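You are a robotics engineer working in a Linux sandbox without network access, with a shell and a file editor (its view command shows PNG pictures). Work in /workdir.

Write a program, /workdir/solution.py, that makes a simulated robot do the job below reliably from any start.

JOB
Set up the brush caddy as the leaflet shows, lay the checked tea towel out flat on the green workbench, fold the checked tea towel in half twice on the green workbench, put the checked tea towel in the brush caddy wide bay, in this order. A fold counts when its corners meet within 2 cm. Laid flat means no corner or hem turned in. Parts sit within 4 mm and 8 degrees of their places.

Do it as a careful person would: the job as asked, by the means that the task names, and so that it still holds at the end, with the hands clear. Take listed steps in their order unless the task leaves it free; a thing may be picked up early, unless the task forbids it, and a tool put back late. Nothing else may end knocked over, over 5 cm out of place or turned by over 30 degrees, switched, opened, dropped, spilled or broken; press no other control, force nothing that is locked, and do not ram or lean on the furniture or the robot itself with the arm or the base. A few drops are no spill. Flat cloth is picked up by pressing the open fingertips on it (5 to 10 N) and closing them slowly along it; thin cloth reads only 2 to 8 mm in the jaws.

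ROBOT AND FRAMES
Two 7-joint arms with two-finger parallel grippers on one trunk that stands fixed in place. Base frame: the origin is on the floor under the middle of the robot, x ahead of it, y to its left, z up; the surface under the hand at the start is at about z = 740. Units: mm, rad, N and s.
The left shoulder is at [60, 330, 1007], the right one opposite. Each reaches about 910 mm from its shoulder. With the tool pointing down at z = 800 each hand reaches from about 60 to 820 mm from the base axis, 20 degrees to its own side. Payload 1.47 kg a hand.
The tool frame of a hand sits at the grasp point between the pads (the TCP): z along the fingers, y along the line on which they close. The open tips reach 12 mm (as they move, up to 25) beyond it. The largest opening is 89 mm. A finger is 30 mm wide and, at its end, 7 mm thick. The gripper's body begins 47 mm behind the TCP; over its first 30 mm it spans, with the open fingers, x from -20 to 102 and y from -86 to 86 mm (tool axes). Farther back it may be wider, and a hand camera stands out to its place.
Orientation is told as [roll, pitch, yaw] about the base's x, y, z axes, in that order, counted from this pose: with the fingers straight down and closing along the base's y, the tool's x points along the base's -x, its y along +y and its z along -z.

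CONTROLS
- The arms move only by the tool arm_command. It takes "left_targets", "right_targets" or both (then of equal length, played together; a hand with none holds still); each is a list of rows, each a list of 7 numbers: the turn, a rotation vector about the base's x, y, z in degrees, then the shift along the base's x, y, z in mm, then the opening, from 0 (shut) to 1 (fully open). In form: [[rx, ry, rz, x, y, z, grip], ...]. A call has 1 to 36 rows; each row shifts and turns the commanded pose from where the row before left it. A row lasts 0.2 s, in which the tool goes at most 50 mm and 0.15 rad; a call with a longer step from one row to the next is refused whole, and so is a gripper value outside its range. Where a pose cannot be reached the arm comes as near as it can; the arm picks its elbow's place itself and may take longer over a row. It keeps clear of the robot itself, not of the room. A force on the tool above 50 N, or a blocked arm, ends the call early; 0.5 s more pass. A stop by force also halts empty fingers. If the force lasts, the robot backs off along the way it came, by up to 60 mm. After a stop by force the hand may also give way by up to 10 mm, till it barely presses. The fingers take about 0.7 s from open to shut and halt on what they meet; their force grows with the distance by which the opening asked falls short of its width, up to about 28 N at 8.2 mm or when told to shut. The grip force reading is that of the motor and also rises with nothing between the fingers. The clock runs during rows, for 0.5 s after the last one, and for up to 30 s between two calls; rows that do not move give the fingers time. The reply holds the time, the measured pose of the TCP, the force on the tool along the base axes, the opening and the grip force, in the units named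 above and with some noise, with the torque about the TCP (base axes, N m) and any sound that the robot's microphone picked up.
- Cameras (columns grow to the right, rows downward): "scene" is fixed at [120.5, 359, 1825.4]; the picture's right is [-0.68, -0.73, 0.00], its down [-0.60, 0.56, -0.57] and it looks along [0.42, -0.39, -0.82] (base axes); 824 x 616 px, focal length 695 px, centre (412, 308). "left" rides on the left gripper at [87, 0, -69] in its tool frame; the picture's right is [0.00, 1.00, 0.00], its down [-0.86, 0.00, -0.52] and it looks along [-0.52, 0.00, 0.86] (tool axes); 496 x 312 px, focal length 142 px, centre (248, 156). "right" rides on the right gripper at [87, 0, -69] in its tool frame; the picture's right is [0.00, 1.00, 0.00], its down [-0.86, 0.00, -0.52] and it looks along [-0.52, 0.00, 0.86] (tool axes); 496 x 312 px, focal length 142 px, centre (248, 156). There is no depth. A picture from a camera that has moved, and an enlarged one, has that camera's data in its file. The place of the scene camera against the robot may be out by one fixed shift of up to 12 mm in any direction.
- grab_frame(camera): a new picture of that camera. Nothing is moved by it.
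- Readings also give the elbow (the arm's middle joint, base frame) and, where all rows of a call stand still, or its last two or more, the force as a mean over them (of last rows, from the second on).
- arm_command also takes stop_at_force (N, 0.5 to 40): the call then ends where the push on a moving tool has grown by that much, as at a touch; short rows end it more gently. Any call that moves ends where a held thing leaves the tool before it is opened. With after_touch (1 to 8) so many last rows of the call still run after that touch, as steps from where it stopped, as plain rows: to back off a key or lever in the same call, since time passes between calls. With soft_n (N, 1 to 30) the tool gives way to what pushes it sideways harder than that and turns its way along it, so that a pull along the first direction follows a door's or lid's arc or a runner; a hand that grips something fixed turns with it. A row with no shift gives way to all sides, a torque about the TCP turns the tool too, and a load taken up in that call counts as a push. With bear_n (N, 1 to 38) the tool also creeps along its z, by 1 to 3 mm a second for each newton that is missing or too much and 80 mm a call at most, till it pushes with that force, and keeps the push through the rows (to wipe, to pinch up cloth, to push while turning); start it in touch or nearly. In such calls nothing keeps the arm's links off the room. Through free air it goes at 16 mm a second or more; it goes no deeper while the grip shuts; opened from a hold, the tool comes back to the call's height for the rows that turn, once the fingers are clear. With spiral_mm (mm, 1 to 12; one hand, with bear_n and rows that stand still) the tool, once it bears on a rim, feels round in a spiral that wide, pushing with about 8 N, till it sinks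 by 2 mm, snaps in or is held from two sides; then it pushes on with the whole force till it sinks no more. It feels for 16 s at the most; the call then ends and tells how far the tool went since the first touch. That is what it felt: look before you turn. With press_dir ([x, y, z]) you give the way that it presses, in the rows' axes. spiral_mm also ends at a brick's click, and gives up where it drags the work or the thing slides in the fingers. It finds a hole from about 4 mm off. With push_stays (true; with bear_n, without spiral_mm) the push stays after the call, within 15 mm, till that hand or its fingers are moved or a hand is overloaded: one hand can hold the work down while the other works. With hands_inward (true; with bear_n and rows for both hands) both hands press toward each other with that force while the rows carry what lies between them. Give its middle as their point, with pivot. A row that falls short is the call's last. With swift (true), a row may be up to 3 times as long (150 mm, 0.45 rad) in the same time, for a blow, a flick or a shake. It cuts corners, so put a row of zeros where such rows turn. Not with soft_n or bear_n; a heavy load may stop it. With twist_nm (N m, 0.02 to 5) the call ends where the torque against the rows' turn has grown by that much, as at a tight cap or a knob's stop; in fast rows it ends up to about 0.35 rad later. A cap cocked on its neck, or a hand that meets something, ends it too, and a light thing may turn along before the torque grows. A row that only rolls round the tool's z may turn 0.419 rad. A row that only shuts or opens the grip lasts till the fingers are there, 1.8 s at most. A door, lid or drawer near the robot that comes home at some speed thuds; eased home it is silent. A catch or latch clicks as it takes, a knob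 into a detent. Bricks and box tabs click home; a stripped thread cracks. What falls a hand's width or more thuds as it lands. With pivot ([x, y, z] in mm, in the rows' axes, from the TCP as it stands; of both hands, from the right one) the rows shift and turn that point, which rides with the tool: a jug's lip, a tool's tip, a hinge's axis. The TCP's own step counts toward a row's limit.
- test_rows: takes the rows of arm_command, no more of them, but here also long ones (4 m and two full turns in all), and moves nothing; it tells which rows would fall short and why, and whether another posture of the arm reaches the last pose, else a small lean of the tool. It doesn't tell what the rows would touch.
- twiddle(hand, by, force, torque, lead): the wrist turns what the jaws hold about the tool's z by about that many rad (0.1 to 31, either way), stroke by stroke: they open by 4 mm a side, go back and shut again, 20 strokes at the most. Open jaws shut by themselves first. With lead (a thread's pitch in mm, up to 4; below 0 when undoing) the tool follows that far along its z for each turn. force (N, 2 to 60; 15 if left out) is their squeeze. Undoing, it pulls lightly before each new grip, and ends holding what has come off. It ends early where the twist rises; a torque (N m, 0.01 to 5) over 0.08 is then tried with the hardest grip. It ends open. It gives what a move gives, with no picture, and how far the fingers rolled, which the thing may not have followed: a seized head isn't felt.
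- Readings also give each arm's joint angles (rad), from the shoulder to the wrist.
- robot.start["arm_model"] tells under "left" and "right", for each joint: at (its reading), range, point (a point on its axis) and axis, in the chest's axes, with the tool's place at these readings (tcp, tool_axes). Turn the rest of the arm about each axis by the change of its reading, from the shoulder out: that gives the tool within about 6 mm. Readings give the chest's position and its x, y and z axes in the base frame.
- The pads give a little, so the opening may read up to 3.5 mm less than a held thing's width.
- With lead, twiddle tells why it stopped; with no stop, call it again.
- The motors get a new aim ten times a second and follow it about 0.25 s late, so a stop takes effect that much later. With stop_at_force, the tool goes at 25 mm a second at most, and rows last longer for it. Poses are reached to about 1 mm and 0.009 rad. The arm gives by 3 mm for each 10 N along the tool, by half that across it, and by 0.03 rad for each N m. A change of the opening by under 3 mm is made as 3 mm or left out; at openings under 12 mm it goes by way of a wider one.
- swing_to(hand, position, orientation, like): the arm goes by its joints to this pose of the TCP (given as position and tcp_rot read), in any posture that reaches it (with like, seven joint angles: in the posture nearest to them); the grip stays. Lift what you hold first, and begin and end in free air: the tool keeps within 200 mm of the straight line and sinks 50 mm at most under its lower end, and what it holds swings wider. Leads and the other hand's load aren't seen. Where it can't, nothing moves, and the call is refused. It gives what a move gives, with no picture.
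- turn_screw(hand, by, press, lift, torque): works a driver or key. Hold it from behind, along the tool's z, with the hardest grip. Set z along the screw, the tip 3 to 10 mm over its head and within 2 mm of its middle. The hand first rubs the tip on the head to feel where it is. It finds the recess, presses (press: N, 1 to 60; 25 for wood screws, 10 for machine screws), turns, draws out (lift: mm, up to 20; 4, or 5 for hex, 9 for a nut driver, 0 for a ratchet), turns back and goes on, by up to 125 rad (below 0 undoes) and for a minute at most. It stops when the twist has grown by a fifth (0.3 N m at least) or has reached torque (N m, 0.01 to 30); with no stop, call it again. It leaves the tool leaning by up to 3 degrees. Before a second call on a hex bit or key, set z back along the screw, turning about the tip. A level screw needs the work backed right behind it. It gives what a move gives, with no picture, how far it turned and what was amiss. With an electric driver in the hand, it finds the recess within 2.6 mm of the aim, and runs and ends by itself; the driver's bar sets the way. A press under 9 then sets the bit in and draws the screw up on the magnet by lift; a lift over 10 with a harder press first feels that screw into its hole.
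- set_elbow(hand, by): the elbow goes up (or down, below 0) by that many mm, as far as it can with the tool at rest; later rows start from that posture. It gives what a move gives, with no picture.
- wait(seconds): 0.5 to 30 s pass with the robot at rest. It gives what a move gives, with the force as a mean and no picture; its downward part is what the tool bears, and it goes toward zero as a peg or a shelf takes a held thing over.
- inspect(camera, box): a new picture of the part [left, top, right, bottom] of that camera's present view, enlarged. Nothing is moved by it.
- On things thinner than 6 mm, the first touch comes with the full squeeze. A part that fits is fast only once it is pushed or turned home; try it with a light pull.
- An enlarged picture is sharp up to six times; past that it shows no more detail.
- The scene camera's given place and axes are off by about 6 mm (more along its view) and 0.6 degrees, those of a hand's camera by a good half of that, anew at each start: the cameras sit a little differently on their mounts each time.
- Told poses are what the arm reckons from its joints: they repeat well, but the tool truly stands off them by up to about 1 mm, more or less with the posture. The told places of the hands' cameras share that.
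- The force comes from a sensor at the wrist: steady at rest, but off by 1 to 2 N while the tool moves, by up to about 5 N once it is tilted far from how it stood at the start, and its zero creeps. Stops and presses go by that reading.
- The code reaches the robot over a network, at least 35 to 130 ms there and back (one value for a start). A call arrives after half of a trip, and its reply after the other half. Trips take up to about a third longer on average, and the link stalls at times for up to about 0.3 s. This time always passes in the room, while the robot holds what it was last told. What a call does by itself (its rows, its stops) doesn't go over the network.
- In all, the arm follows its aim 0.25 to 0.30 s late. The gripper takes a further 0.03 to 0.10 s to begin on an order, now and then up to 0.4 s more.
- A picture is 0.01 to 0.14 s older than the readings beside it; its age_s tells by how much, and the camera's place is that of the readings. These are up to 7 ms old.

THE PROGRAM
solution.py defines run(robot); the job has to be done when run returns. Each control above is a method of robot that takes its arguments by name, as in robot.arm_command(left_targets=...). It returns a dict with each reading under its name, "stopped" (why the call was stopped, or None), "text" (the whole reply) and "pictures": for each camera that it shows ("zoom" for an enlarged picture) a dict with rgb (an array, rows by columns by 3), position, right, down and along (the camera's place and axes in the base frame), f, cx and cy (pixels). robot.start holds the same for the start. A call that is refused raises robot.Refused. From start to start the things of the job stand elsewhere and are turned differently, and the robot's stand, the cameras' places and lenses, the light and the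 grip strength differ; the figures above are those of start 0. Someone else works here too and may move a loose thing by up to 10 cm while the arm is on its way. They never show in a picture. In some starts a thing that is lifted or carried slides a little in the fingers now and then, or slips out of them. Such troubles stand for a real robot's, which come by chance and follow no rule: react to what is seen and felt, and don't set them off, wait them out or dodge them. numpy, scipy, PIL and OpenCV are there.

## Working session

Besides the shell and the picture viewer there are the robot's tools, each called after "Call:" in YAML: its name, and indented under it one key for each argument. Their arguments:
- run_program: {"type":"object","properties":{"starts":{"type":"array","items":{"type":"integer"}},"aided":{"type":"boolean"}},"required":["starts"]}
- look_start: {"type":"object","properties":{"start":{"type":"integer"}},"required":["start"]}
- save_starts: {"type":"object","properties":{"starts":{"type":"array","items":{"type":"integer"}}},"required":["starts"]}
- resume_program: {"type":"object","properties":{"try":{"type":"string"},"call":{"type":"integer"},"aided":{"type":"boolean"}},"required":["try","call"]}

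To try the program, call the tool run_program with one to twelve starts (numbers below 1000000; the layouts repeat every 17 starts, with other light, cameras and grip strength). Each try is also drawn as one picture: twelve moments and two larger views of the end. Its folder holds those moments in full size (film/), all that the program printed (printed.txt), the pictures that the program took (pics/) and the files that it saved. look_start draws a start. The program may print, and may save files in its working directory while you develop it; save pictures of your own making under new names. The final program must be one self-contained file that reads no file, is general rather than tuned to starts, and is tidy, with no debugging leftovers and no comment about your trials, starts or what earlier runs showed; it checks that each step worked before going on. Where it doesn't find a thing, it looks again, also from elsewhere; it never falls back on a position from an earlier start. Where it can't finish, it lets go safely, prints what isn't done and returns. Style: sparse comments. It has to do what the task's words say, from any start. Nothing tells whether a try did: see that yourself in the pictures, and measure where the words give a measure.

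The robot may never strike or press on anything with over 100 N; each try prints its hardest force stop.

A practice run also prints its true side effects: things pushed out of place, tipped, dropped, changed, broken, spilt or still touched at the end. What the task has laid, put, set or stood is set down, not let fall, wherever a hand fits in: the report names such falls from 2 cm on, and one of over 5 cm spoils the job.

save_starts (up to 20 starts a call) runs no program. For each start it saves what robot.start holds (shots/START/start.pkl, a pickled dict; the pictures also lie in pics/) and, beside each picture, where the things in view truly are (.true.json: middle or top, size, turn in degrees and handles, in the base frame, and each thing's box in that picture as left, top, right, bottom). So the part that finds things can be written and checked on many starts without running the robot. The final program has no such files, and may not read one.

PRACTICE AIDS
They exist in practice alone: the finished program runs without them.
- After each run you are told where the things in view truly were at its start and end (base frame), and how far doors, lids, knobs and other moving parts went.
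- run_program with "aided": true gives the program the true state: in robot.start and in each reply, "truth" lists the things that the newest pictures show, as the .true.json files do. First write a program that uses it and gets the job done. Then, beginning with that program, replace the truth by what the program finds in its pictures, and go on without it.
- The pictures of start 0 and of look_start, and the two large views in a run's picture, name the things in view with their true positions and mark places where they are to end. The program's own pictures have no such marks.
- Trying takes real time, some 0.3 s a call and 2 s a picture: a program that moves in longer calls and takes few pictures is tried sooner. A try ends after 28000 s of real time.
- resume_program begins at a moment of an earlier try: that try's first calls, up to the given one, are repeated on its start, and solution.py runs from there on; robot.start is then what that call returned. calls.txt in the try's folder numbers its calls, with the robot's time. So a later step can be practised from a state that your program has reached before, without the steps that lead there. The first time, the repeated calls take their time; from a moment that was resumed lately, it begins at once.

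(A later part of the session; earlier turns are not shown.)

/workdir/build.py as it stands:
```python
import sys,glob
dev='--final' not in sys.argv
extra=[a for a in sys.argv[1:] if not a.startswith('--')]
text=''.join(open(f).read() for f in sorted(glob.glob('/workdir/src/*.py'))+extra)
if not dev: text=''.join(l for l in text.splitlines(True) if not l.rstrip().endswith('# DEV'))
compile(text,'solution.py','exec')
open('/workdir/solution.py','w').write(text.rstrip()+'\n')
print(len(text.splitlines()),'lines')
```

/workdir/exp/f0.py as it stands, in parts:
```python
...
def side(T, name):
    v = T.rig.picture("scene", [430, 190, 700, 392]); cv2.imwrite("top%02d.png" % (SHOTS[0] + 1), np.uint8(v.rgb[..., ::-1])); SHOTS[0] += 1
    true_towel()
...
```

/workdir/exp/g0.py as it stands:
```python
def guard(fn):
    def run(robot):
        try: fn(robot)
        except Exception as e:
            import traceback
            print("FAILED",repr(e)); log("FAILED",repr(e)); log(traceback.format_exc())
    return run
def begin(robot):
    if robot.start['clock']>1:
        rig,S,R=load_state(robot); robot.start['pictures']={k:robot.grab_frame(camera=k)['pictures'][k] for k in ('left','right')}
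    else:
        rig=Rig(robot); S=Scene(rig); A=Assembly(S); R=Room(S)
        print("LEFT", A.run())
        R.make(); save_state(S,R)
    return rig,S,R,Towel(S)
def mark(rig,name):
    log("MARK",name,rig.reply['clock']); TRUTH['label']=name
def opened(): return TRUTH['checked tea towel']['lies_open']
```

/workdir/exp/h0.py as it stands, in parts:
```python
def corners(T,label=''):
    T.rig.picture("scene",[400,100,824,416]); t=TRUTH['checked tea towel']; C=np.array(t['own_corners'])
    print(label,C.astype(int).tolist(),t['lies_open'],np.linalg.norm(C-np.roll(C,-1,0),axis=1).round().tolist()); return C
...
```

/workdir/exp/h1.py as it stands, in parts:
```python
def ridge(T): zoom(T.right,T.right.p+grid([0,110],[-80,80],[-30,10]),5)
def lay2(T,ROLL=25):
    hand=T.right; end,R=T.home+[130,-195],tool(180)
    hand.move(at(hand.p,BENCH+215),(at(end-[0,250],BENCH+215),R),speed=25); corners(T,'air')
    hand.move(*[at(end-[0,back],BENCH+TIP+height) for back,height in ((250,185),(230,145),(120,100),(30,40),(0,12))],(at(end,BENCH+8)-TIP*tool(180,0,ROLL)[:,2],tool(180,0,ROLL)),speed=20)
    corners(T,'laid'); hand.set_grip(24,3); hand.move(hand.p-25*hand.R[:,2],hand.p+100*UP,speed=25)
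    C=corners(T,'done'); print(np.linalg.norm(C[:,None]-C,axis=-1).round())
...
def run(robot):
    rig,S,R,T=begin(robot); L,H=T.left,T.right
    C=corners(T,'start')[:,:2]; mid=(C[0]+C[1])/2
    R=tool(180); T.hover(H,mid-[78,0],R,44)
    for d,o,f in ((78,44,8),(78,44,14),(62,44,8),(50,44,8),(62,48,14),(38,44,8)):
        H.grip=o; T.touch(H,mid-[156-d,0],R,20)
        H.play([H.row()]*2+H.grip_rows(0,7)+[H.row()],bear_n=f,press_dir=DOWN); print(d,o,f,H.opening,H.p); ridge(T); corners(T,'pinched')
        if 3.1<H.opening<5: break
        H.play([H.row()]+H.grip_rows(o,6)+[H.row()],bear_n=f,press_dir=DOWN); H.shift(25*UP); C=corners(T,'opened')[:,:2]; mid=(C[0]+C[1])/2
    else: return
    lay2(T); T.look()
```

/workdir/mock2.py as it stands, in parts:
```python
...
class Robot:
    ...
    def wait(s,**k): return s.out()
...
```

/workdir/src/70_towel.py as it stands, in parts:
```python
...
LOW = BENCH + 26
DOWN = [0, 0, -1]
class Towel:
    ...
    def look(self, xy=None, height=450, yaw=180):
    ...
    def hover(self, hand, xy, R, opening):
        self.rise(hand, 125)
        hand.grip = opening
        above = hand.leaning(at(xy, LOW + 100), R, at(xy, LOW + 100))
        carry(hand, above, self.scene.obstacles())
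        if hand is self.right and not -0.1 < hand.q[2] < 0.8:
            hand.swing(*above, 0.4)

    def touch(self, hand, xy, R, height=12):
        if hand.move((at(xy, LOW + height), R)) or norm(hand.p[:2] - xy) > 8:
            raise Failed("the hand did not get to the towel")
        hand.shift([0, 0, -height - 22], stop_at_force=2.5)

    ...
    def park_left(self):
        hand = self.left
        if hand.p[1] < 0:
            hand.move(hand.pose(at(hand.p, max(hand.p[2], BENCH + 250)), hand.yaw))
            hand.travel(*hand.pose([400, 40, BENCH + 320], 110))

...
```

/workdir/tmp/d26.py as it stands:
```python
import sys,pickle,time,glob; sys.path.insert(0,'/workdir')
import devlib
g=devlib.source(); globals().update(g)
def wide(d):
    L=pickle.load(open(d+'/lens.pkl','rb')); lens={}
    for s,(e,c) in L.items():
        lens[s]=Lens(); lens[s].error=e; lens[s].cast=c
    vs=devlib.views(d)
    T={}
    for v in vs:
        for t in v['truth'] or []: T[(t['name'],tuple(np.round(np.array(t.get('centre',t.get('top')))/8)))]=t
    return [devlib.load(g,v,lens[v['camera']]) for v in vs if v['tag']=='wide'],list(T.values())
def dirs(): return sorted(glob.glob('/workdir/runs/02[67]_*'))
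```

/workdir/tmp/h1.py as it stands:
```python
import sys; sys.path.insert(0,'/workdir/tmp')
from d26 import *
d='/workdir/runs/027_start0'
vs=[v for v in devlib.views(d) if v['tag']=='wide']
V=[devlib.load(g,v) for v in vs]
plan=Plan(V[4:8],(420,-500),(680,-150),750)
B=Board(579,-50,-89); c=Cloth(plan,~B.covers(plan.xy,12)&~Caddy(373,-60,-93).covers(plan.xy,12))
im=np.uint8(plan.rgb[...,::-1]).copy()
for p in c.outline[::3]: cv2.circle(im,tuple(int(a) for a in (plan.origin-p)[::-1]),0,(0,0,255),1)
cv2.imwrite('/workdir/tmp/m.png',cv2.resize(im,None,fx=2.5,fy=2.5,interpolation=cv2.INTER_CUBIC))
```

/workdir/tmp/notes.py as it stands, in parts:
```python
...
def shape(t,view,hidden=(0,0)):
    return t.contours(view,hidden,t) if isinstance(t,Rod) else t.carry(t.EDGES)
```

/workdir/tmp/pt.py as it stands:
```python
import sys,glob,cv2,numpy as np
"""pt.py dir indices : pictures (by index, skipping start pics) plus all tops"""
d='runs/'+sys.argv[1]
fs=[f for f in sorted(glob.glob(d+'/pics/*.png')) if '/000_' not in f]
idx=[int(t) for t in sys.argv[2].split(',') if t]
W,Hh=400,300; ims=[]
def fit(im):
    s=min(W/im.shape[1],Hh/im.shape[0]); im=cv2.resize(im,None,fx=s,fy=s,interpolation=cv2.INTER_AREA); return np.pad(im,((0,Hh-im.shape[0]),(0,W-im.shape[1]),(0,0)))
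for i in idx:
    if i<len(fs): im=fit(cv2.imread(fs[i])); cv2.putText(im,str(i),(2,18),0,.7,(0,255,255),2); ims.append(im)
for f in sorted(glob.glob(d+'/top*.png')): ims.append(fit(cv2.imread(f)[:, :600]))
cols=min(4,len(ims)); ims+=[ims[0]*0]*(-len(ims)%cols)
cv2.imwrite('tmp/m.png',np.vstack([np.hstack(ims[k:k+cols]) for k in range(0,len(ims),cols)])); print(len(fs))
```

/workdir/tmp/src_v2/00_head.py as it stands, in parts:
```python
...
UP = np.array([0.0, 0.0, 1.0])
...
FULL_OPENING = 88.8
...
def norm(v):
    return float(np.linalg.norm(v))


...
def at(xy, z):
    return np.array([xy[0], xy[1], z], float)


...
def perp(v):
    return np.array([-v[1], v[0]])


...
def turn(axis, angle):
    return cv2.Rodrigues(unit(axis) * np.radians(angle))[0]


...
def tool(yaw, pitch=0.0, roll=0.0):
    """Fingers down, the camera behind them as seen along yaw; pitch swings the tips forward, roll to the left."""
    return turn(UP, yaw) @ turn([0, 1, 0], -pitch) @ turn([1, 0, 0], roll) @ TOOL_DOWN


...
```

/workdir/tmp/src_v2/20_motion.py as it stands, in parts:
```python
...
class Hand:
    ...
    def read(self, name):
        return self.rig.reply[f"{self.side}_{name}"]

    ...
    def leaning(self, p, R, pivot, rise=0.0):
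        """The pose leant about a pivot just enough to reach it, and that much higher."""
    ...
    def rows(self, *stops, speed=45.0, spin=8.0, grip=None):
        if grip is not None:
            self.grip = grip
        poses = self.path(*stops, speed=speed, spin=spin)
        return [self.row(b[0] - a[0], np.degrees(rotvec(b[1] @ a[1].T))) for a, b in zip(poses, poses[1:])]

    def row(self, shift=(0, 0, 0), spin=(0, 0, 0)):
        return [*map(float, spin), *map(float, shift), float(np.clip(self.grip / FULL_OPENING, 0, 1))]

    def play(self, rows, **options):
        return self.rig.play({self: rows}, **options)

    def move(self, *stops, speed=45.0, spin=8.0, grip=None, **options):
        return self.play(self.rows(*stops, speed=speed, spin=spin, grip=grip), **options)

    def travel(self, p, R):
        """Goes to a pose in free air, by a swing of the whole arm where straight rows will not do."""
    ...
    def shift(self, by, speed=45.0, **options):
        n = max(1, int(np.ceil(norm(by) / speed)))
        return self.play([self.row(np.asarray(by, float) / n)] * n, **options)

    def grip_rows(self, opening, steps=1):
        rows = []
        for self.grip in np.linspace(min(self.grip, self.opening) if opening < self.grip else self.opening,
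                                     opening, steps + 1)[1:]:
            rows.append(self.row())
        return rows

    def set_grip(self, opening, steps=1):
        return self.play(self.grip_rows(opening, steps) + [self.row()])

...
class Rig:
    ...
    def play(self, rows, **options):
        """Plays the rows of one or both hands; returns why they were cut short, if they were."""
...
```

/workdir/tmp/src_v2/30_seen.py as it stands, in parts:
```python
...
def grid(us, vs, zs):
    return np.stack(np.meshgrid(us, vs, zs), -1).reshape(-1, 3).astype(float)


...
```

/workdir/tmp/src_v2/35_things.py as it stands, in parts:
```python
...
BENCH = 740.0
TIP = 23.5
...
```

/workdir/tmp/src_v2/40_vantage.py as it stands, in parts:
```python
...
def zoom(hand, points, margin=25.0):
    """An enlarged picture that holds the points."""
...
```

Call:
resume_program:
  try: "063_start8"
  call: 486
  aided: true

```text
start 8: the program ran to its end; ended at 820 s after 54 calls; force stops 0; side effects: none; picture: runs/067_start8/film.png
truly, at the start (base frame, mm): brush caddy middle [382.0, -82.0, 760.0], turned -86.0 degrees; caddy handle middle [631.0, -110.0, 791.0], turned -90.0 degrees; red tube middle [543.0, 17.0, 783.0], turned -90.0 degrees; red stencil brush middle [597.0, -33.0, 811.0], turned -90.0 degrees; paste stick middle [589.0, -85.0, 787.0], turned 156.0 degrees; yellow tube middle [543.0, -33.0, 783.0], turned -90.0 degrees; yellow stencil brush middle [597.0, 67.0, 811.0], turned -90.0 degrees; paste stick middle [553.0, -138.0, 787.0], turned -90.0 degrees; blue tube middle [703.0, 74.0, 754.0], turned -96.0 degrees; blue stencil brush middle [597.0, 17.0, 811.0], turned -90.0 degrees; paste stick middle [567.0, -261.0, 781.0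], turned 5.0 degrees; checked tea towel middle [468.0, -439.0, 761.0], its own corners [[432.0, -319.0, 741.0], [421.0, -436.0, 741.0], [453.0, -550.0, 741.0], [480.0, -382.0, 742.0]], 20% lying open; green workbench top [648.0, -298.0, 740.0], turned -90.0 degrees; brush caddy wide bay top [379.0, -27.0, 748.0], turned -86.0 degrees; small yellow t-shirt middle [519.0, 437.0, 772.0], its own corners (two of the hem, then the upper outer ends) [[428.0, 407.0, 746.0], [515.0, 399.0, 742.0], [593.0, 366.0, 743.0], [487.0, 532.0, 741.0]], the middle of its top edge [608.0, 483.0, 747.0], 23% lying open; brush board middle [583.0, -58.0, 758.0], turned -90.0 degrees
truly, at the end (base frame, mm): brush caddy middle [380.0, 19.0, 760.0], turned -87.0 degrees; caddy handle middle [382.0, -28.0, 793.0], turned -177.0 degrees; red tube middle [444.0, -55.0, 785.0], turned 137.0 degrees; red stencil brush middle [440.0, -55.0, 827.0], turned -75.0 degrees; paste stick middle [326.0, -108.0, 789.0], turned 81.0 degrees; yellow tube middle [384.0, -57.0, 785.0], turned -14.0 degrees; yellow stencil brush middle [382.0, -53.0, 827.0], turned -120.0 degrees; paste stick middle [448.0, -102.0, 789.0], turned -165.0 degrees; blue tube middle [324.0, -60.0, 785.0], turned -145.0 degrees; blue stencil brush middle [321.0, -57.0, 827.0], turned -106.0 degrees; paste stick middle [386.0, -106.0, 789.0], turned -85.0 degrees; checked tea towel middle [406.0, -400.0, 744.0], its own corners [[480.0, -531.0, 741.0], [480.0, -270.0, 741.0], [474.0, -248.0, 746.0], [451.0, -521.0, 749.0]], 48% lying open; green workbench top [648.0, -298.0, 740.0], turned -90.0 degrees; brush caddy wide bay top [377.0, 73.0, 748.0], turned -87.0 degrees; brush board middle [583.0, -41.0, 758.0], turned -90.0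 degrees
start [[473, -541, 741], [474, -246, 743], [468, -240, 745], [444, -513, 742]] 0.52 [295.0, 9.0, 274.0, 40.0]
78 44 8 1.9 [ 396.8 -393.2  766.8]
pinched [[471, -525, 741], [472, -262, 741], [468, -245, 746], [444, -509, 745]] 0.45 [263.0, 18.0, 265.0, 32.0]
opened [[475, -533, 741], [476, -258, 741], [470, -242, 746], [445, -514, 745]] 0.49 [275.0, 18.0, 273.0, 36.0]
78 44 14 6.5 [ 401.  -396.8  766.9]
pinched [[474, -528, 741], [476, -264, 741], [471, -246, 747], [445, -512, 745]] 0.45 [264.0, 20.0, 267.0, 33.0]
opened [[475, -530, 741], [479, -263, 741], [473, -244, 746], [446, -514, 747]] 0.48 [267.0, 21.0, 271.0, 34.0]
62 44 8 3.1 [ 383.5 -396.5  766.9]
pinched [[470, -522, 741], [474, -275, 741], [467, -256, 746], [442, -509, 747]] 0.43 [247.0, 21.0, 254.0, 31.0]
opened [[476, -532, 741], [478, -266, 741], [471, -247, 745], [447, -519, 748]] 0.48 [266.0, 21.0, 273.0, 33.0]
50 44 8 3.1 [ 372.2 -398.9  766.9]
pinched [[469, -524, 741], [470, -274, 741], [463, -254, 746], [440, -511, 747]] 0.43 [250.0, 22.0, 258.0, 32.0]
opened [[476, -531, 741], [478, -268, 741], [471, -247, 745], [447, -520, 748]] 0.48 [263.0, 22.0, 274.0, 32.0]
62 48 14 3.1 [ 386.8 -400.6  766.8]
pinched [[475, -522, 741], [474, -278, 741], [467, -257, 746], [446, -511, 748]] 0.42 [244.0, 23.0, 255.0, 32.0]
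opened [[479, -529, 741], [479, -270, 741], [472, -249, 746], [450, -519, 749]] 0.48 [259.0, 23.0, 271.0, 32.0]
38 44 8 3.1 [ 362.4 -400.   767. ]
pinched [[472, -527, 741], [472, -275, 741], [464, -254, 745], [443, -515, 748]] 0.42 [252.0, 23.0, 262.0, 32.0]
opened [[480, -531, 741], [480, -270, 741], [474, -248, 746], [451, -521, 749]] 0.48 [261.0, 23.0, 274.0, 32.0]
```

```bash
cd /workdir; grep PINCH runs/063_start8/log.txt; python3 - <<'E'
s=open('exp/h1.py').read()
s=s[:s.index('    R=tool(180); T.hover')]+'''    R=tool(180); T.hover(H,mid-[130,0],R,44)
    for d,o,f in ((26,46,6),(76,44,8)):
        H.grip=o; H.move(at(mid-[156-d,0],LOW+32)); T.touch(H,mid-[156-d,0],R,20)
        H.play([H.row()]*2+H.grip_rows(0,7)+[H.row()],bear_n=f,press_dir=DOWN); print(d,o,f,H.opening,H.p); ridge(T); corners(T,'pinched')
        if d>70: break
        H.shift(4*UP); H.set_grip(30,2); H.shift(34*UP); corners(T,'opened')
    lay2(T); T.look()
'''
open('exp/h1.py','w').write(s)
E
python3 build.py exp/g0.py exp/h0.py exp/h1.py
```

```text
PINCH right [429.6, -529.5] -92.07 0.0 2.4 28.1 766.3
PINCH left [438.8, -275.5] 87.93 3.0 2.4 22.3 766.7
PINCH right [393.9, -309.9] -179.48 0.0 10.3 25.5 767.4
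PINCH right [395.3, -469.9] -179.48 0.0 7.2 20.4 769.3
2240 lines
```

Call:
resume_program:
  try: "063_start8"
  call: 486
  aided: true

```text
start 8: the program ran to its end; ended at 773 s after 35 calls; force stops 0; side effects: none; picture: runs/068_start8/film.png
truly, at the start (base frame, mm): brush caddy middle [382.0, -82.0, 760.0], turned -86.0 degrees; caddy handle middle [631.0, -110.0, 791.0], turned -90.0 degrees; red tube middle [543.0, 17.0, 783.0], turned -90.0 degrees; red stencil brush middle [597.0, -33.0, 811.0], turned -90.0 degrees; paste stick middle [589.0, -85.0, 787.0], turned 156.0 degrees; yellow tube middle [543.0, -33.0, 783.0], turned -90.0 degrees; yellow stencil brush middle [597.0, 67.0, 811.0], turned -90.0 degrees; paste stick middle [553.0, -138.0, 787.0], turned -90.0 degrees; blue tube middle [703.0, 74.0, 754.0], turned -96.0 degrees; blue stencil brush middle [597.0, 17.0, 811.0], turned -90.0 degrees; paste stick middle [567.0, -261.0, 781.0], turned 5.0 degrees; checked tea towel middle [468.0, -439.0, 761.0], its own corners [[432.0, -319.0, 741.0], [421.0, -436.0, 741.0], [453.0, -550.0, 741.0], [480.0, -382.0, 742.0]], 20% lying open; green workbench top [648.0, -298.0, 740.0], turned -90.0 degrees; brush caddy wide bay top [379.0, -27.0, 748.0], turned -86.0 degrees; small yellow t-shirt middle [519.0, 437.0, 772.0], its own corners (two of the hem, then the upper outer ends) [[428.0, 407.0, 746.0], [515.0, 399.0, 742.0], [593.0, 366.0, 743.0], [487.0, 532.0, 741.0]], the middle of its top edge [608.0, 483.0, 747.0], 23% lying open; brush board middle [583.0, -58.0, 758.0], turned -90.0 degrees
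truly, at the end (base frame, mm): brush caddy middle [380.0, 19.0, 760.0], turned -87.0 degrees; caddy handle middle [382.0, -28.0, 793.0], turned -177.0 degrees; red tube middle [444.0, -55.0, 785.0], turned 137.0 degrees; red stencil brush middle [440.0, -55.0, 827.0], turned -75.0 degrees; paste stick middle [326.0, -108.0, 789.0], turned 81.0 degrees; yellow tube middle [384.0, -57.0, 785.0], turned -14.0 degrees; yellow stencil brush middle [382.0, -53.0, 827.0], turned -120.0 degrees; paste stick middle [448.0, -102.0, 789.0], turned -165.0 degrees; blue tube middle [324.0, -60.0, 785.0], turned -145.0 degrees; blue stencil brush middle [321.0, -57.0, 827.0], turned -106.0 degrees; paste stick middle [386.0, -106.0, 789.0], turned -85.0 degrees; checked tea towel middle [403.0, -528.0, 750.0], its own corners [[494.0, -549.0, 741.0], [493.0, -566.0, 750.0], [423.0, -585.0, 741.0], [347.0, -617.0, 760.0]], 31% lying open; green workbench top [648.0, -298.0, 740.0], turned -90.0 degrees; brush caddy wide bay top [377.0, 73.0, 748.0], turned -87.0 degrees; brush board middle [583.0, -41.0, 758.0], turned -90.0 degrees
start [[473, -541, 741], [474, -246, 743], [468, -240, 745], [444, -513, 742]] 0.52 [295.0, 9.0, 274.0, 40.0]
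26 46 6 5.5 [ 344.8 -394.4  767.4]
pinched [[455, -533, 741], [459, -248, 745], [454, -242, 745], [431, -501, 743]] 0.46 [285.0, 8.0, 260.0, 40.0]
opened [[455, -531, 741], [457, -242, 745], [452, -236, 745], [431, -500, 743]] 0.47 [289.0, 8.0, 265.0, 39.0]
76 44 8 11.2 [ 395.  -394.2  767.4]
pinched [[452, -517, 741], [458, -254, 744], [452, -248, 745], [430, -487, 743]] 0.42 [263.0, 9.0, 240.0, 37.0]
air [[486, -665, 812], [467, -683, 790], [408, -591, 746], [368, -670, 748]] 0.15 [34.0, 118.0, 89.0, 134.0]
laid [[494, -549, 741], [493, -566, 750], [423, -585, 741], [347, -617, 760]] 0.31 [19.0, 73.0, 85.0, 163.0]
done [[494, -549, 741], [493, -566, 750], [423, -585, 741], [347, -617, 760]] 0.31 [19.0, 73.0, 85.0, 163.0]
[[  0.  19.  80. 163.]
 [ 19.   0.  73. 155.]
 [ 80.  73.   0.  85.]
 [163. 155.  85.   0.]]
```

```bash
cd /workdir; python3 tmp/pt.py 068_start8 5,8,9,10,11
```

```text
16
```

View /workdir/tmp/m.png

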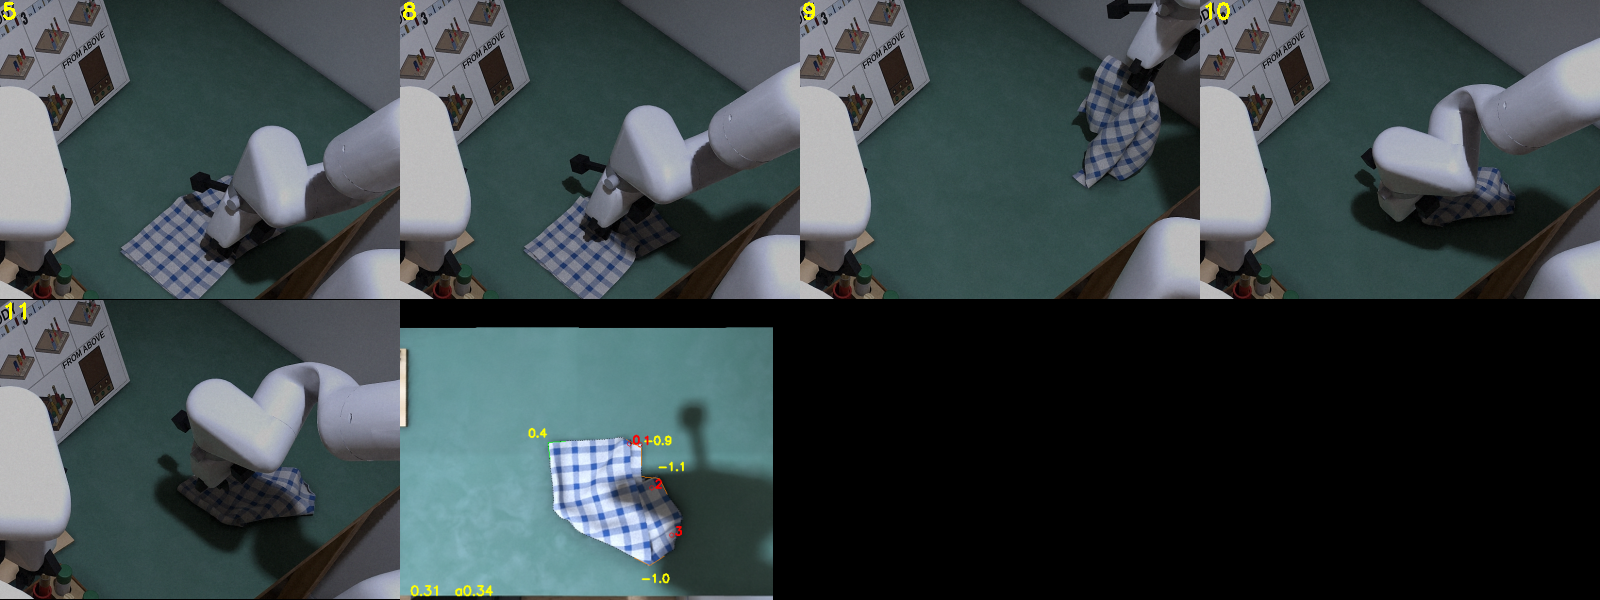

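```bash
cd /workdir; python3 - <<'E'
s=open('exp/h1.py').read()
s=s[:s.index('@guard')]+'''def scoop2(T,hand,edge,inward,depth,yaw,force=10):
    opening=depth+6; xy=edge+inward*(opening/2-6); R=turn(at(perp(inward),0),-3)@tool(yaw)
    T.hover(hand,xy,R,opening); T.touch(hand,xy,R,20); rows=[hand.row()]*2
    for hand.grip in np.linspace(opening,14,9)[1:]: rows.append(hand.row(at(inward,0)*(opening-14)/16))
    hand.play(rows+hand.grip_rows(0)+[hand.row()]*2,bear_n=force,press_dir=DOWN); print('scoop',hand.opening,hand.p)
@guard
def run(robot):
    rig,S,R,T=begin(robot); L,H=T.left,T.right
    C=corners(T,'start')[:,:2]; x=C[0,0]-78
    scoop2(T,H,np.array([x,C[0,1]]),np.array([0,1.]),46,180); ridge(T); corners(T,'scooped')
    y0=-560; R=tool(180); z=BENCH+TIP
    H.move(at(H.p,z+60),(at([x,y0-30],z+280),R),speed=25); rig.wait(1); corners(T,'air')
    L.travel(*L.leaning(at([430,-200],BENCH+260),tool(-100,45),at([430,-200],BENCH+260))); side(T,H.p-[0,0,140],150); T.park_left()
    H.move(at([x,y0-25],z+252),at([x,y0+30],z+215),at([x,y0+125],z+125),speed=20); C=corners(T,'half'); y0=C[1:3,1].mean()
    H.move(at([x,y0+105],z+95),at([x,y0+70],z+55),at([x,y0+42],z+16),speed=15); C=corners(T,'over'); ridge(T)
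    H.shift([0,0,-25],stop_at_force=2.5); rows=[H.row()]
    for H.grip in np.linspace(10,52,7)[1:]: rows.append(H.row([0,-3.5,0]))
    H.play(rows+[H.row()],bear_n=4,press_dir=DOWN); H.move(H.p+30*UP,H.p+120*UP,speed=30)
    C=corners(T,'done'); print(np.linalg.norm(C[:,None]-C,axis=-1).round()); T.look()
'''
open('exp/h1.py','w').write(s)
E
python3 build.py exp/g0.py exp/h0.py exp/h1.py
```

```text
2248 lines
```

Call:
resume_program:
  try: "063_start8"
  call: 486
  aided: true

```text
start 8: the program ran to its end; ended at 750 s after 14 calls; force stops 0; side effects: tea towel is still touched; picture: runs/069_start8/film.png
truly, at the start (base frame, mm): brush caddy middle [382.0, -82.0, 760.0], turned -86.0 degrees; caddy handle middle [631.0, -110.0, 791.0], turned -90.0 degrees; red tube middle [543.0, 17.0, 783.0], turned -90.0 degrees; red stencil brush middle [597.0, -33.0, 811.0], turned -90.0 degrees; paste stick middle [589.0, -85.0, 787.0], turned 156.0 degrees; yellow tube middle [543.0, -33.0, 783.0], turned -90.0 degrees; yellow stencil brush middle [597.0, 67.0, 811.0], turned -90.0 degrees; paste stick middle [553.0, -138.0, 787.0], turned -90.0 degrees; blue tube middle [703.0, 74.0, 754.0], turned -96.0 degrees; blue stencil brush middle [597.0, 17.0, 811.0], turned -90.0 degrees; paste stick middle [567.0, -261.0, 781.0], turned 5.0 degrees; checked tea towel middle [468.0, -439.0, 761.0], its own corners [[432.0, -319.0, 741.0], [421.0, -436.0, 741.0], [453.0, -550.0, 741.0], [480.0, -382.0, 742.0]], 20% lying open; green workbench top [648.0, -298.0, 740.0], turned -90.0 degrees; brush caddy wide bay top [379.0, -27.0, 748.0], turned -86.0 degrees; small yellow t-shirt middle [519.0, 437.0, 772.0], its own corners (two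 of the hem, then the upper outer ends) [[428.0, 407.0, 746.0], [515.0, 399.0, 742.0], [593.0, 366.0, 743.0], [487.0, 532.0, 741.0]], the middle of its top edge [608.0, 483.0, 747.0], 23% lying open; brush board middle [583.0, -58.0, 758.0], turned -90.0 degrees
truly, at the end (base frame, mm): brush caddy middle [380.0, 19.0, 760.0], turned -87.0 degrees; caddy handle middle [382.0, -28.0, 793.0], turned -177.0 degrees; red tube middle [444.0, -55.0, 785.0], turned 137.0 degrees; red stencil brush middle [440.0, -55.0, 827.0], turned -75.0 degrees; paste stick middle [326.0, -108.0, 789.0], turned 81.0 degrees; yellow tube middle [384.0, -57.0, 785.0], turned -14.0 degrees; yellow stencil brush middle [382.0, -53.0, 827.0], turned -120.0 degrees; paste stick middle [448.0, -102.0, 789.0], turned -165.0 degrees; blue tube middle [324.0, -60.0, 785.0], turned -145.0 degrees; blue stencil brush middle [321.0, -57.0, 827.0], turned -106.0 degrees; paste stick middle [386.0, -106.0, 789.0], turned -85.0 degrees; checked tea towel middle [375.0, -583.0, 871.0], its own corners [[440.0, -608.0, 989.0], [424.0, -595.0, 757.0], [388.0, -522.0, 744.0], [342.0, -632.0, 852.0]], 13% lying open; green workbench top [648.0, -298.0, 740.0], turned -90.0 degrees; brush caddy wide bay top [377.0, 73.0, 748.0], turned -87.0 degrees; brush board middle [583.0, -41.0, 758.0], turned -90.0 degrees; caddy leaflet middle [815.0, -318.0, 873.0], turned -78.0 degrees
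start [[473, -541, 741], [474, -246, 743], [468, -240, 745], [444, -513, 742]] 0.52 [295.0, 9.0, 274.0, 40.0]
scoop 10.8 [ 398.1 -505.6  766.4]
scooped [[464, -537, 741], [473, -253, 743], [468, -246, 745], [446, -506, 754]] 0.47 [284.0, 9.0, 261.0, 38.0]
air [[440, -608, 988], [424, -596, 757], [388, -522, 744], [343, -636, 853]] 0.13 [232.0, 83.0, 164.0, 169.0]
FAILED NameError("name 'side' is not defined")
```

```bash
cd /workdir; python3 tmp/pt.py 069_start8 4,5,6,7,8,10,11
```

```text
7
```

View /workdir/tmp/m.png

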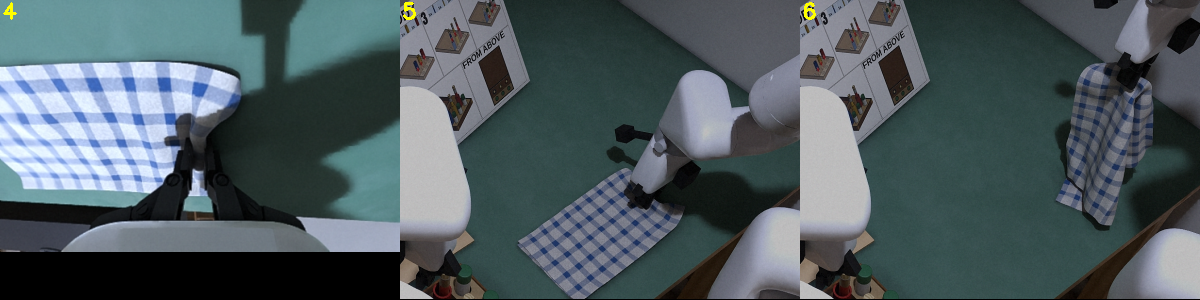

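```bash
cd /workdir; cat runs/04[5-9]_start*/log.txt | grep "^PINCH" | awk '{print $(NF-2)}' | sort -n | awk '{printf "%s ",$1}'; echo; python3 -c "
import cv2,glob,numpy as np
ims=[]
for d,i in (('069',4),('068',4),('068',7),('067',4),('067',7),('067',10)):
    fs=[f for f in sorted(glob.glob('runs/%s_start8/pics/*.png'%d)) if '/000_' not in f]
    im=cv2.imread(fs[i]); h,w=im.shape[:2]; im=im[int(h*.15):int(h*.9),int(w*.3):int(w*.7)]; im=np.uint8(255*(im/255)**.6); ims.append(cv2.resize(im,(440,520),interpolation=cv2.INTER_CUBIC))
cv2.imwrite('tmp/m.png',np.vstack([np.hstack(ims[:3]),np.hstack(ims[3:])]))"
```

```text
0.0 0.0 0.0 0.0 0.0 0.0 0.0 0.0 0.0 0.0 0.0 0.0 0.0 0.0 0.0 0.0 0.0 0.0 0.0 0.0 0.0 0.0 0.0 0.0 0.0 0.0 0.8 0.9 0.9 1.1 1.2 1.2 1.2 1.2 1.2 1.3 1.5 1.5 1.5 1.6 1.6 1.6 1.6 1.7 1.7 1.7 1.7 1.7 1.9 1.9 1.9 1.9 1.9 1.9 1.9 1.9 1.9 1.9 1.9 1.9 1.9 2.0 2.0 2.0 2.0 2.0 2.0 2.0 2.0 2.0 2.0 2.0 2.0 2.0 2.1 2.1 2.3 2.3 2.3 2.3 2.3 2.3 2.3 2.3 2.3 2.4 2.4 2.4 2.4 2.4 2.4 2.4 2.4 2.4 2.4 2.4 2.4 2.4 2.4 2.4 2.4 2.4 2.4 2.4 2.4 2.4 2.4 2.4 2.4 2.4 2.4 2.4 2.4 2.4 2.4 2.4 2.4 2.4 2.4 2.4 2.4 2.4 2.4 2.4 2.4 2.5 2.5 2.5 2.5 2.6 2.6 2.6 2.6 2.6 2.6 2.6 2.6 2.6 2.6 2.6 2.6 2.6 2.6 2.6 2.6 2.6 2.6 2.6 2.6 2.6 2.6 2.7 2.7 2.7 2.8 2.8 2.8 2.8 2.8 2.8 2.8 2.8 2.8 2.8 2.8 2.8 2.8 2.8 2.8 2.8 2.8 2.8 2.9 2.9 2.9 2.9 2.9 2.9 2.9 2.9 2.9 2.9 2.9 2.9 2.9 2.9 2.9 2.9 2.9 2.9 2.9 2.9 2.9 2.9 3.1 3.1 3.1 3.2 3.2 3.2 3.2 3.2 3.2 3.2 3.2 3.2 3.2 3.5 3.5 3.5 3.5 3.6 3.6 3.6 3.6 3.9 4.0 4.0 4.1 4.4 4.4 4.4 5.2 5.2 5.5 5.6 5.6 5.9 6.0 6.0 6.0 6.0 6.1 6.4 6.4 6.4 6.4 6.4 6.4 6.5 6.7 6.7 6.7 6.8 6.8 6.8 7.0 7.5 7.5 7.5 7.5 7.6 7.7 7.7 7.9 7.9 8.0 8.0 8.0 8.0 8.0 8.0 8.0 8.0 8.1 8.1 8.4 8.4 8.4 8.5 8.5 8.8 9.0 9.0 9.2 9.2 9.2 9.6 10.0 10.3 10.4 10.8 10.8 11.2 11.6 29.6 
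```

View /workdir/tmp/m.png

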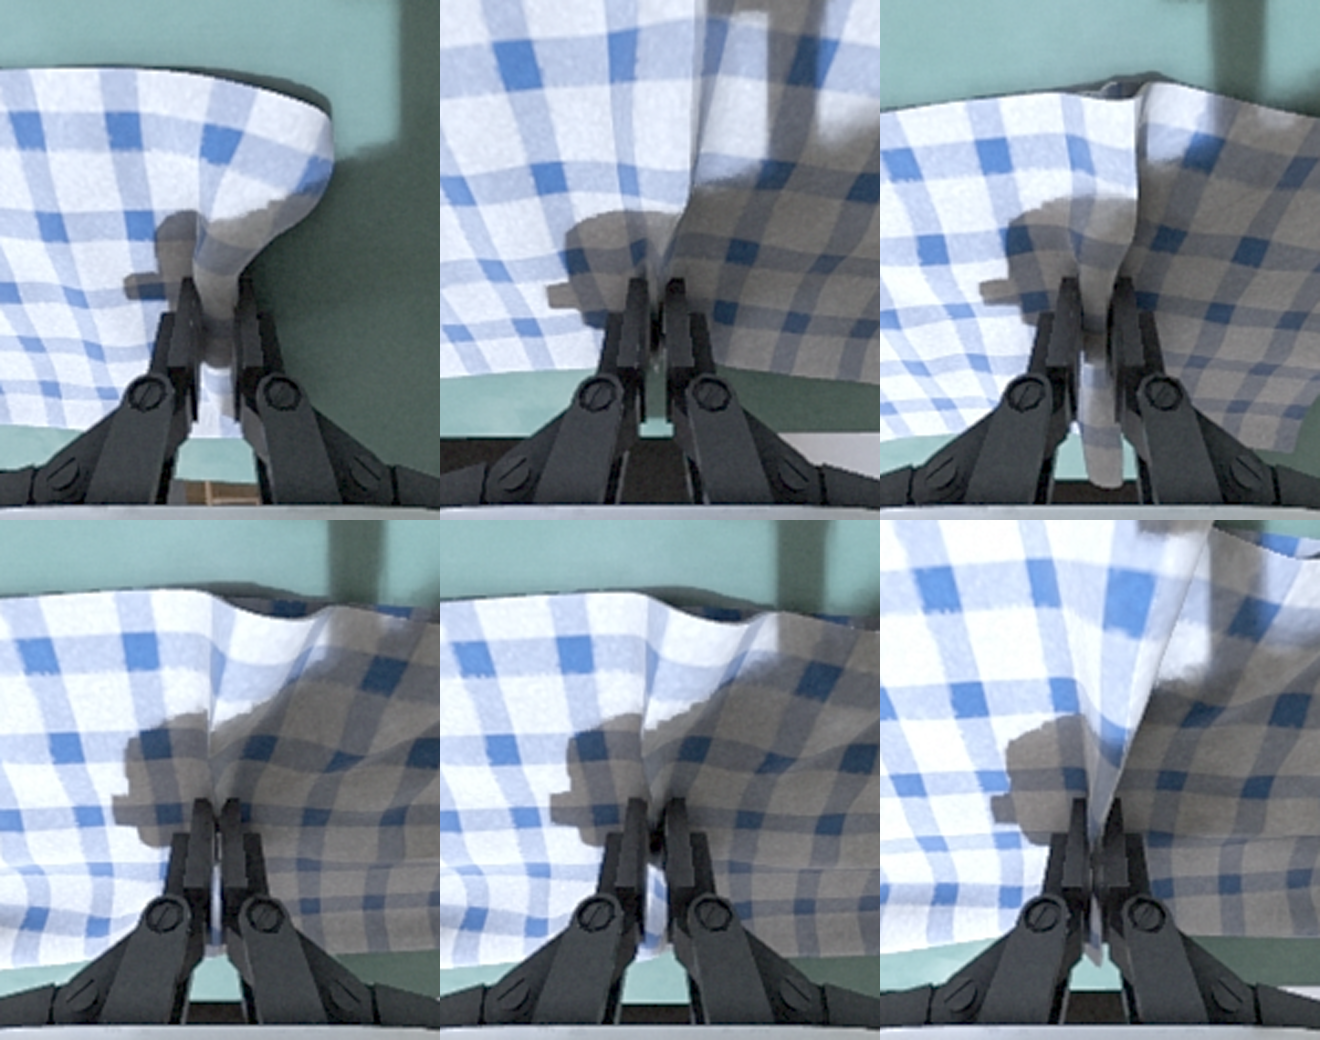

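```bash
cd /workdir; cat >> exp/h0.py <<'E'
def side(T,p,r=130): zoom(T.left,np.array(p,float)+grid([-r,r],[-r,r],[-r*.7,r*.7]),5)
def ridge(T): zoom(T.right,T.right.p+grid([0,110],[-80,80],[-30,10]),5)
def lay2(T,ROLL=25):
    hand=T.right; end,R=T.home+[130,-195],tool(180)
    hand.move(at(hand.p,BENCH+215),(at(end-[0,250],BENCH+215),R),speed=25); corners(T,'air'); print(hand.opening)
    hand.move(*[at(end-[0,back],BENCH+TIP+height) for back,height in ((250,165),(230,125),(120,85),(30,36),(0,12))],(at(end,BENCH+8)-TIP*tool(180,0,ROLL)[:,2],tool(180,0,ROLL)),speed=20)
    corners(T,'laid'); hand.set_grip(24,3); hand.move(hand.p-25*hand.R[:,2],hand.p+100*UP,speed=25)
    C=corners(T,'done'); print(np.linalg.norm(C[:,None]-C,axis=-1).round())
def scoop2(T,hand,edge,inward,depth,yaw,force=10):
    opening=depth+6; xy=edge+inward*(opening/2-6); R=turn(at(perp(inward),0),-3)@tool(yaw)
    T.hover(hand,xy,R,opening); T.touch(hand,xy,R,20); rows=[hand.row()]*2
    for hand.grip in np.linspace(opening,14,9)[1:]: rows.append(hand.row(at(inward,0)*(opening-14)/16))
    hand.play(rows+hand.grip_rows(0)+[hand.row()]*2,bear_n=force,press_dir=DOWN); print('scoop',hand.opening,hand.p)
E
cat > exp/h1.py <<'E'
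@guard
def run(robot):
    rig,S,R,T=begin(robot); L,H=T.left,T.right
    C=corners(T,'start')[:,:2]; mid=(C[0]+C[1])/2+[0,2]
    R=tool(180); xy=mid-[156-68,0]; T.hover(H,xy,R,FULL_OPENING); T.touch(H,xy,R,20)
    for o in (60,32,14):
        H.play([H.row()]+H.grip_rows(o,4)+[H.row()],bear_n=10,press_dir=DOWN,push_stays=True); ridge(T); corners(T,'at %d'%o)
    H.play(H.grip_rows(0,2)+[H.row()],bear_n=10,press_dir=DOWN); print(H.opening,H.p); ridge(T); corners(T,'pinched')
    lay2(T); T.look()
E
python3 build.py exp/g0.py exp/h0.py exp/h1.py
```

```text
2244 lines
```

Call:
resume_program:
  try: "063_start8"
  call: 486
  aided: true

```text
start 8: the program ran to its end; ended at 762 s after 33 calls; force stops 0; side effects: none; picture: runs/070_start8/film.png
truly, at the start (base frame, mm): brush caddy middle [382.0, -82.0, 760.0], turned -86.0 degrees; caddy handle middle [631.0, -110.0, 791.0], turned -90.0 degrees; red tube middle [543.0, 17.0, 783.0], turned -90.0 degrees; red stencil brush middle [597.0, -33.0, 811.0], turned -90.0 degrees; paste stick middle [589.0, -85.0, 787.0], turned 156.0 degrees; yellow tube middle [543.0, -33.0, 783.0], turned -90.0 degrees; yellow stencil brush middle [597.0, 67.0, 811.0], turned -90.0 degrees; paste stick middle [553.0, -138.0, 787.0], turned -90.0 degrees; blue tube middle [703.0, 74.0, 754.0], turned -96.0 degrees; blue stencil brush middle [597.0, 17.0, 811.0], turned -90.0 degrees; paste stick middle [567.0, -261.0, 781.0], turned 5.0 degrees; checked tea towel middle [468.0, -439.0, 761.0], its own corners [[432.0, -319.0, 741.0], [421.0, -436.0, 741.0], [453.0, -550.0, 741.0], [480.0, -382.0, 742.0]], 20% lying open; green workbench top [648.0, -298.0, 740.0], turned -90.0 degrees; brush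 caddy wide bay top [379.0, -27.0, 748.0], turned -86.0 degrees; small yellow t-shirt middle [519.0, 437.0, 772.0], its own corners (two of the hem, then the upper outer ends) [[428.0, 407.0, 746.0], [515.0, 399.0, 742.0], [593.0, 366.0, 743.0], [487.0, 532.0, 741.0]], the middle of its top edge [608.0, 483.0, 747.0], 23% lying open; brush board middle [583.0, -58.0, 758.0], turned -90.0 degrees
truly, at the end (base frame, mm): brush caddy middle [380.0, 19.0, 760.0], turned -87.0 degrees; caddy handle middle [382.0, -28.0, 793.0], turned -177.0 degrees; red tube middle [444.0, -55.0, 785.0], turned 137.0 degrees; red stencil brush middle [440.0, -55.0, 827.0], turned -75.0 degrees; paste stick middle [326.0, -108.0, 789.0], turned 81.0 degrees; yellow tube middle [384.0, -57.0, 785.0], turned -14.0 degrees; yellow stencil brush middle [382.0, -53.0, 827.0], turned -120.0 degrees; paste stick middle [448.0, -102.0, 789.0], turned -165.0 degrees; blue tube middle [324.0, -60.0, 785.0], turned -145.0 degrees; blue stencil brush middle [321.0, -57.0, 827.0], turned -106.0 degrees; paste stick middle [386.0, -106.0, 789.0], turned -85.0 degrees; checked tea towel middle [420.0, -478.0, 748.0], its own corners [[487.0, -552.0, 741.0], [462.0, -518.0, 741.0], [489.0, -550.0, 741.0], [462.0, -530.0, 752.0]], 23% lying open; green workbench top [648.0, -298.0, 740.0], turned -90.0 degrees; brush caddy wide bay top [377.0, 73.0, 748.0], turned -87.0 degrees; brush board middle [583.0, -41.0, 758.0], turned -90.0 degrees
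start [[473, -541, 741], [474, -246, 743], [468, -240, 745], [444, -513, 742]] 0.52 [295.0, 9.0, 274.0, 40.0]
at 60 [[469, -532, 741], [473, -256, 743], [467, -249, 746], [443, -503, 743]] 0.46 [276.0, 10.0, 255.0, 39.0]
at 32 [[468, -518, 741], [472, -270, 743], [466, -263, 746], [443, -489, 743]] 0.41 [248.0, 10.0, 227.0, 38.0]
at 14 [[468, -511, 741], [470, -277, 743], [466, -263, 746], [443, -482, 743]] 0.39 [234.0, 15.0, 220.0, 38.0]
12.0 [ 389.4 -392.9  767.6]
pinched [[469, -509, 741], [469, -279, 743], [466, -263, 746], [443, -480, 743]] 0.38 [230.0, 17.0, 218.0, 39.0]
air [[494, -703, 823], [474, -643, 828], [465, -644, 802], [463, -699, 835]] 0.09 [63.0, 28.0, 64.0, 33.0]
7.6
laid [[484, -551, 743], [462, -518, 741], [488, -549, 741], [462, -528, 753]] 0.21 [40.0, 40.0, 36.0, 33.0]
done [[487, -552, 741], [462, -518, 741], [489, -550, 741], [462, -530, 752]] 0.23 [42.0, 42.0, 35.0, 35.0]
[[ 0. 42.  3. 35.]
 [42.  0. 42. 16.]
 [ 3. 42.  0. 35.]
 [35. 16. 35.  0.]]
```

```bash
cd /workdir; python3 tmp/pt.py 070_start8 4,6,8,10,12,13,14
```

```text
19
```

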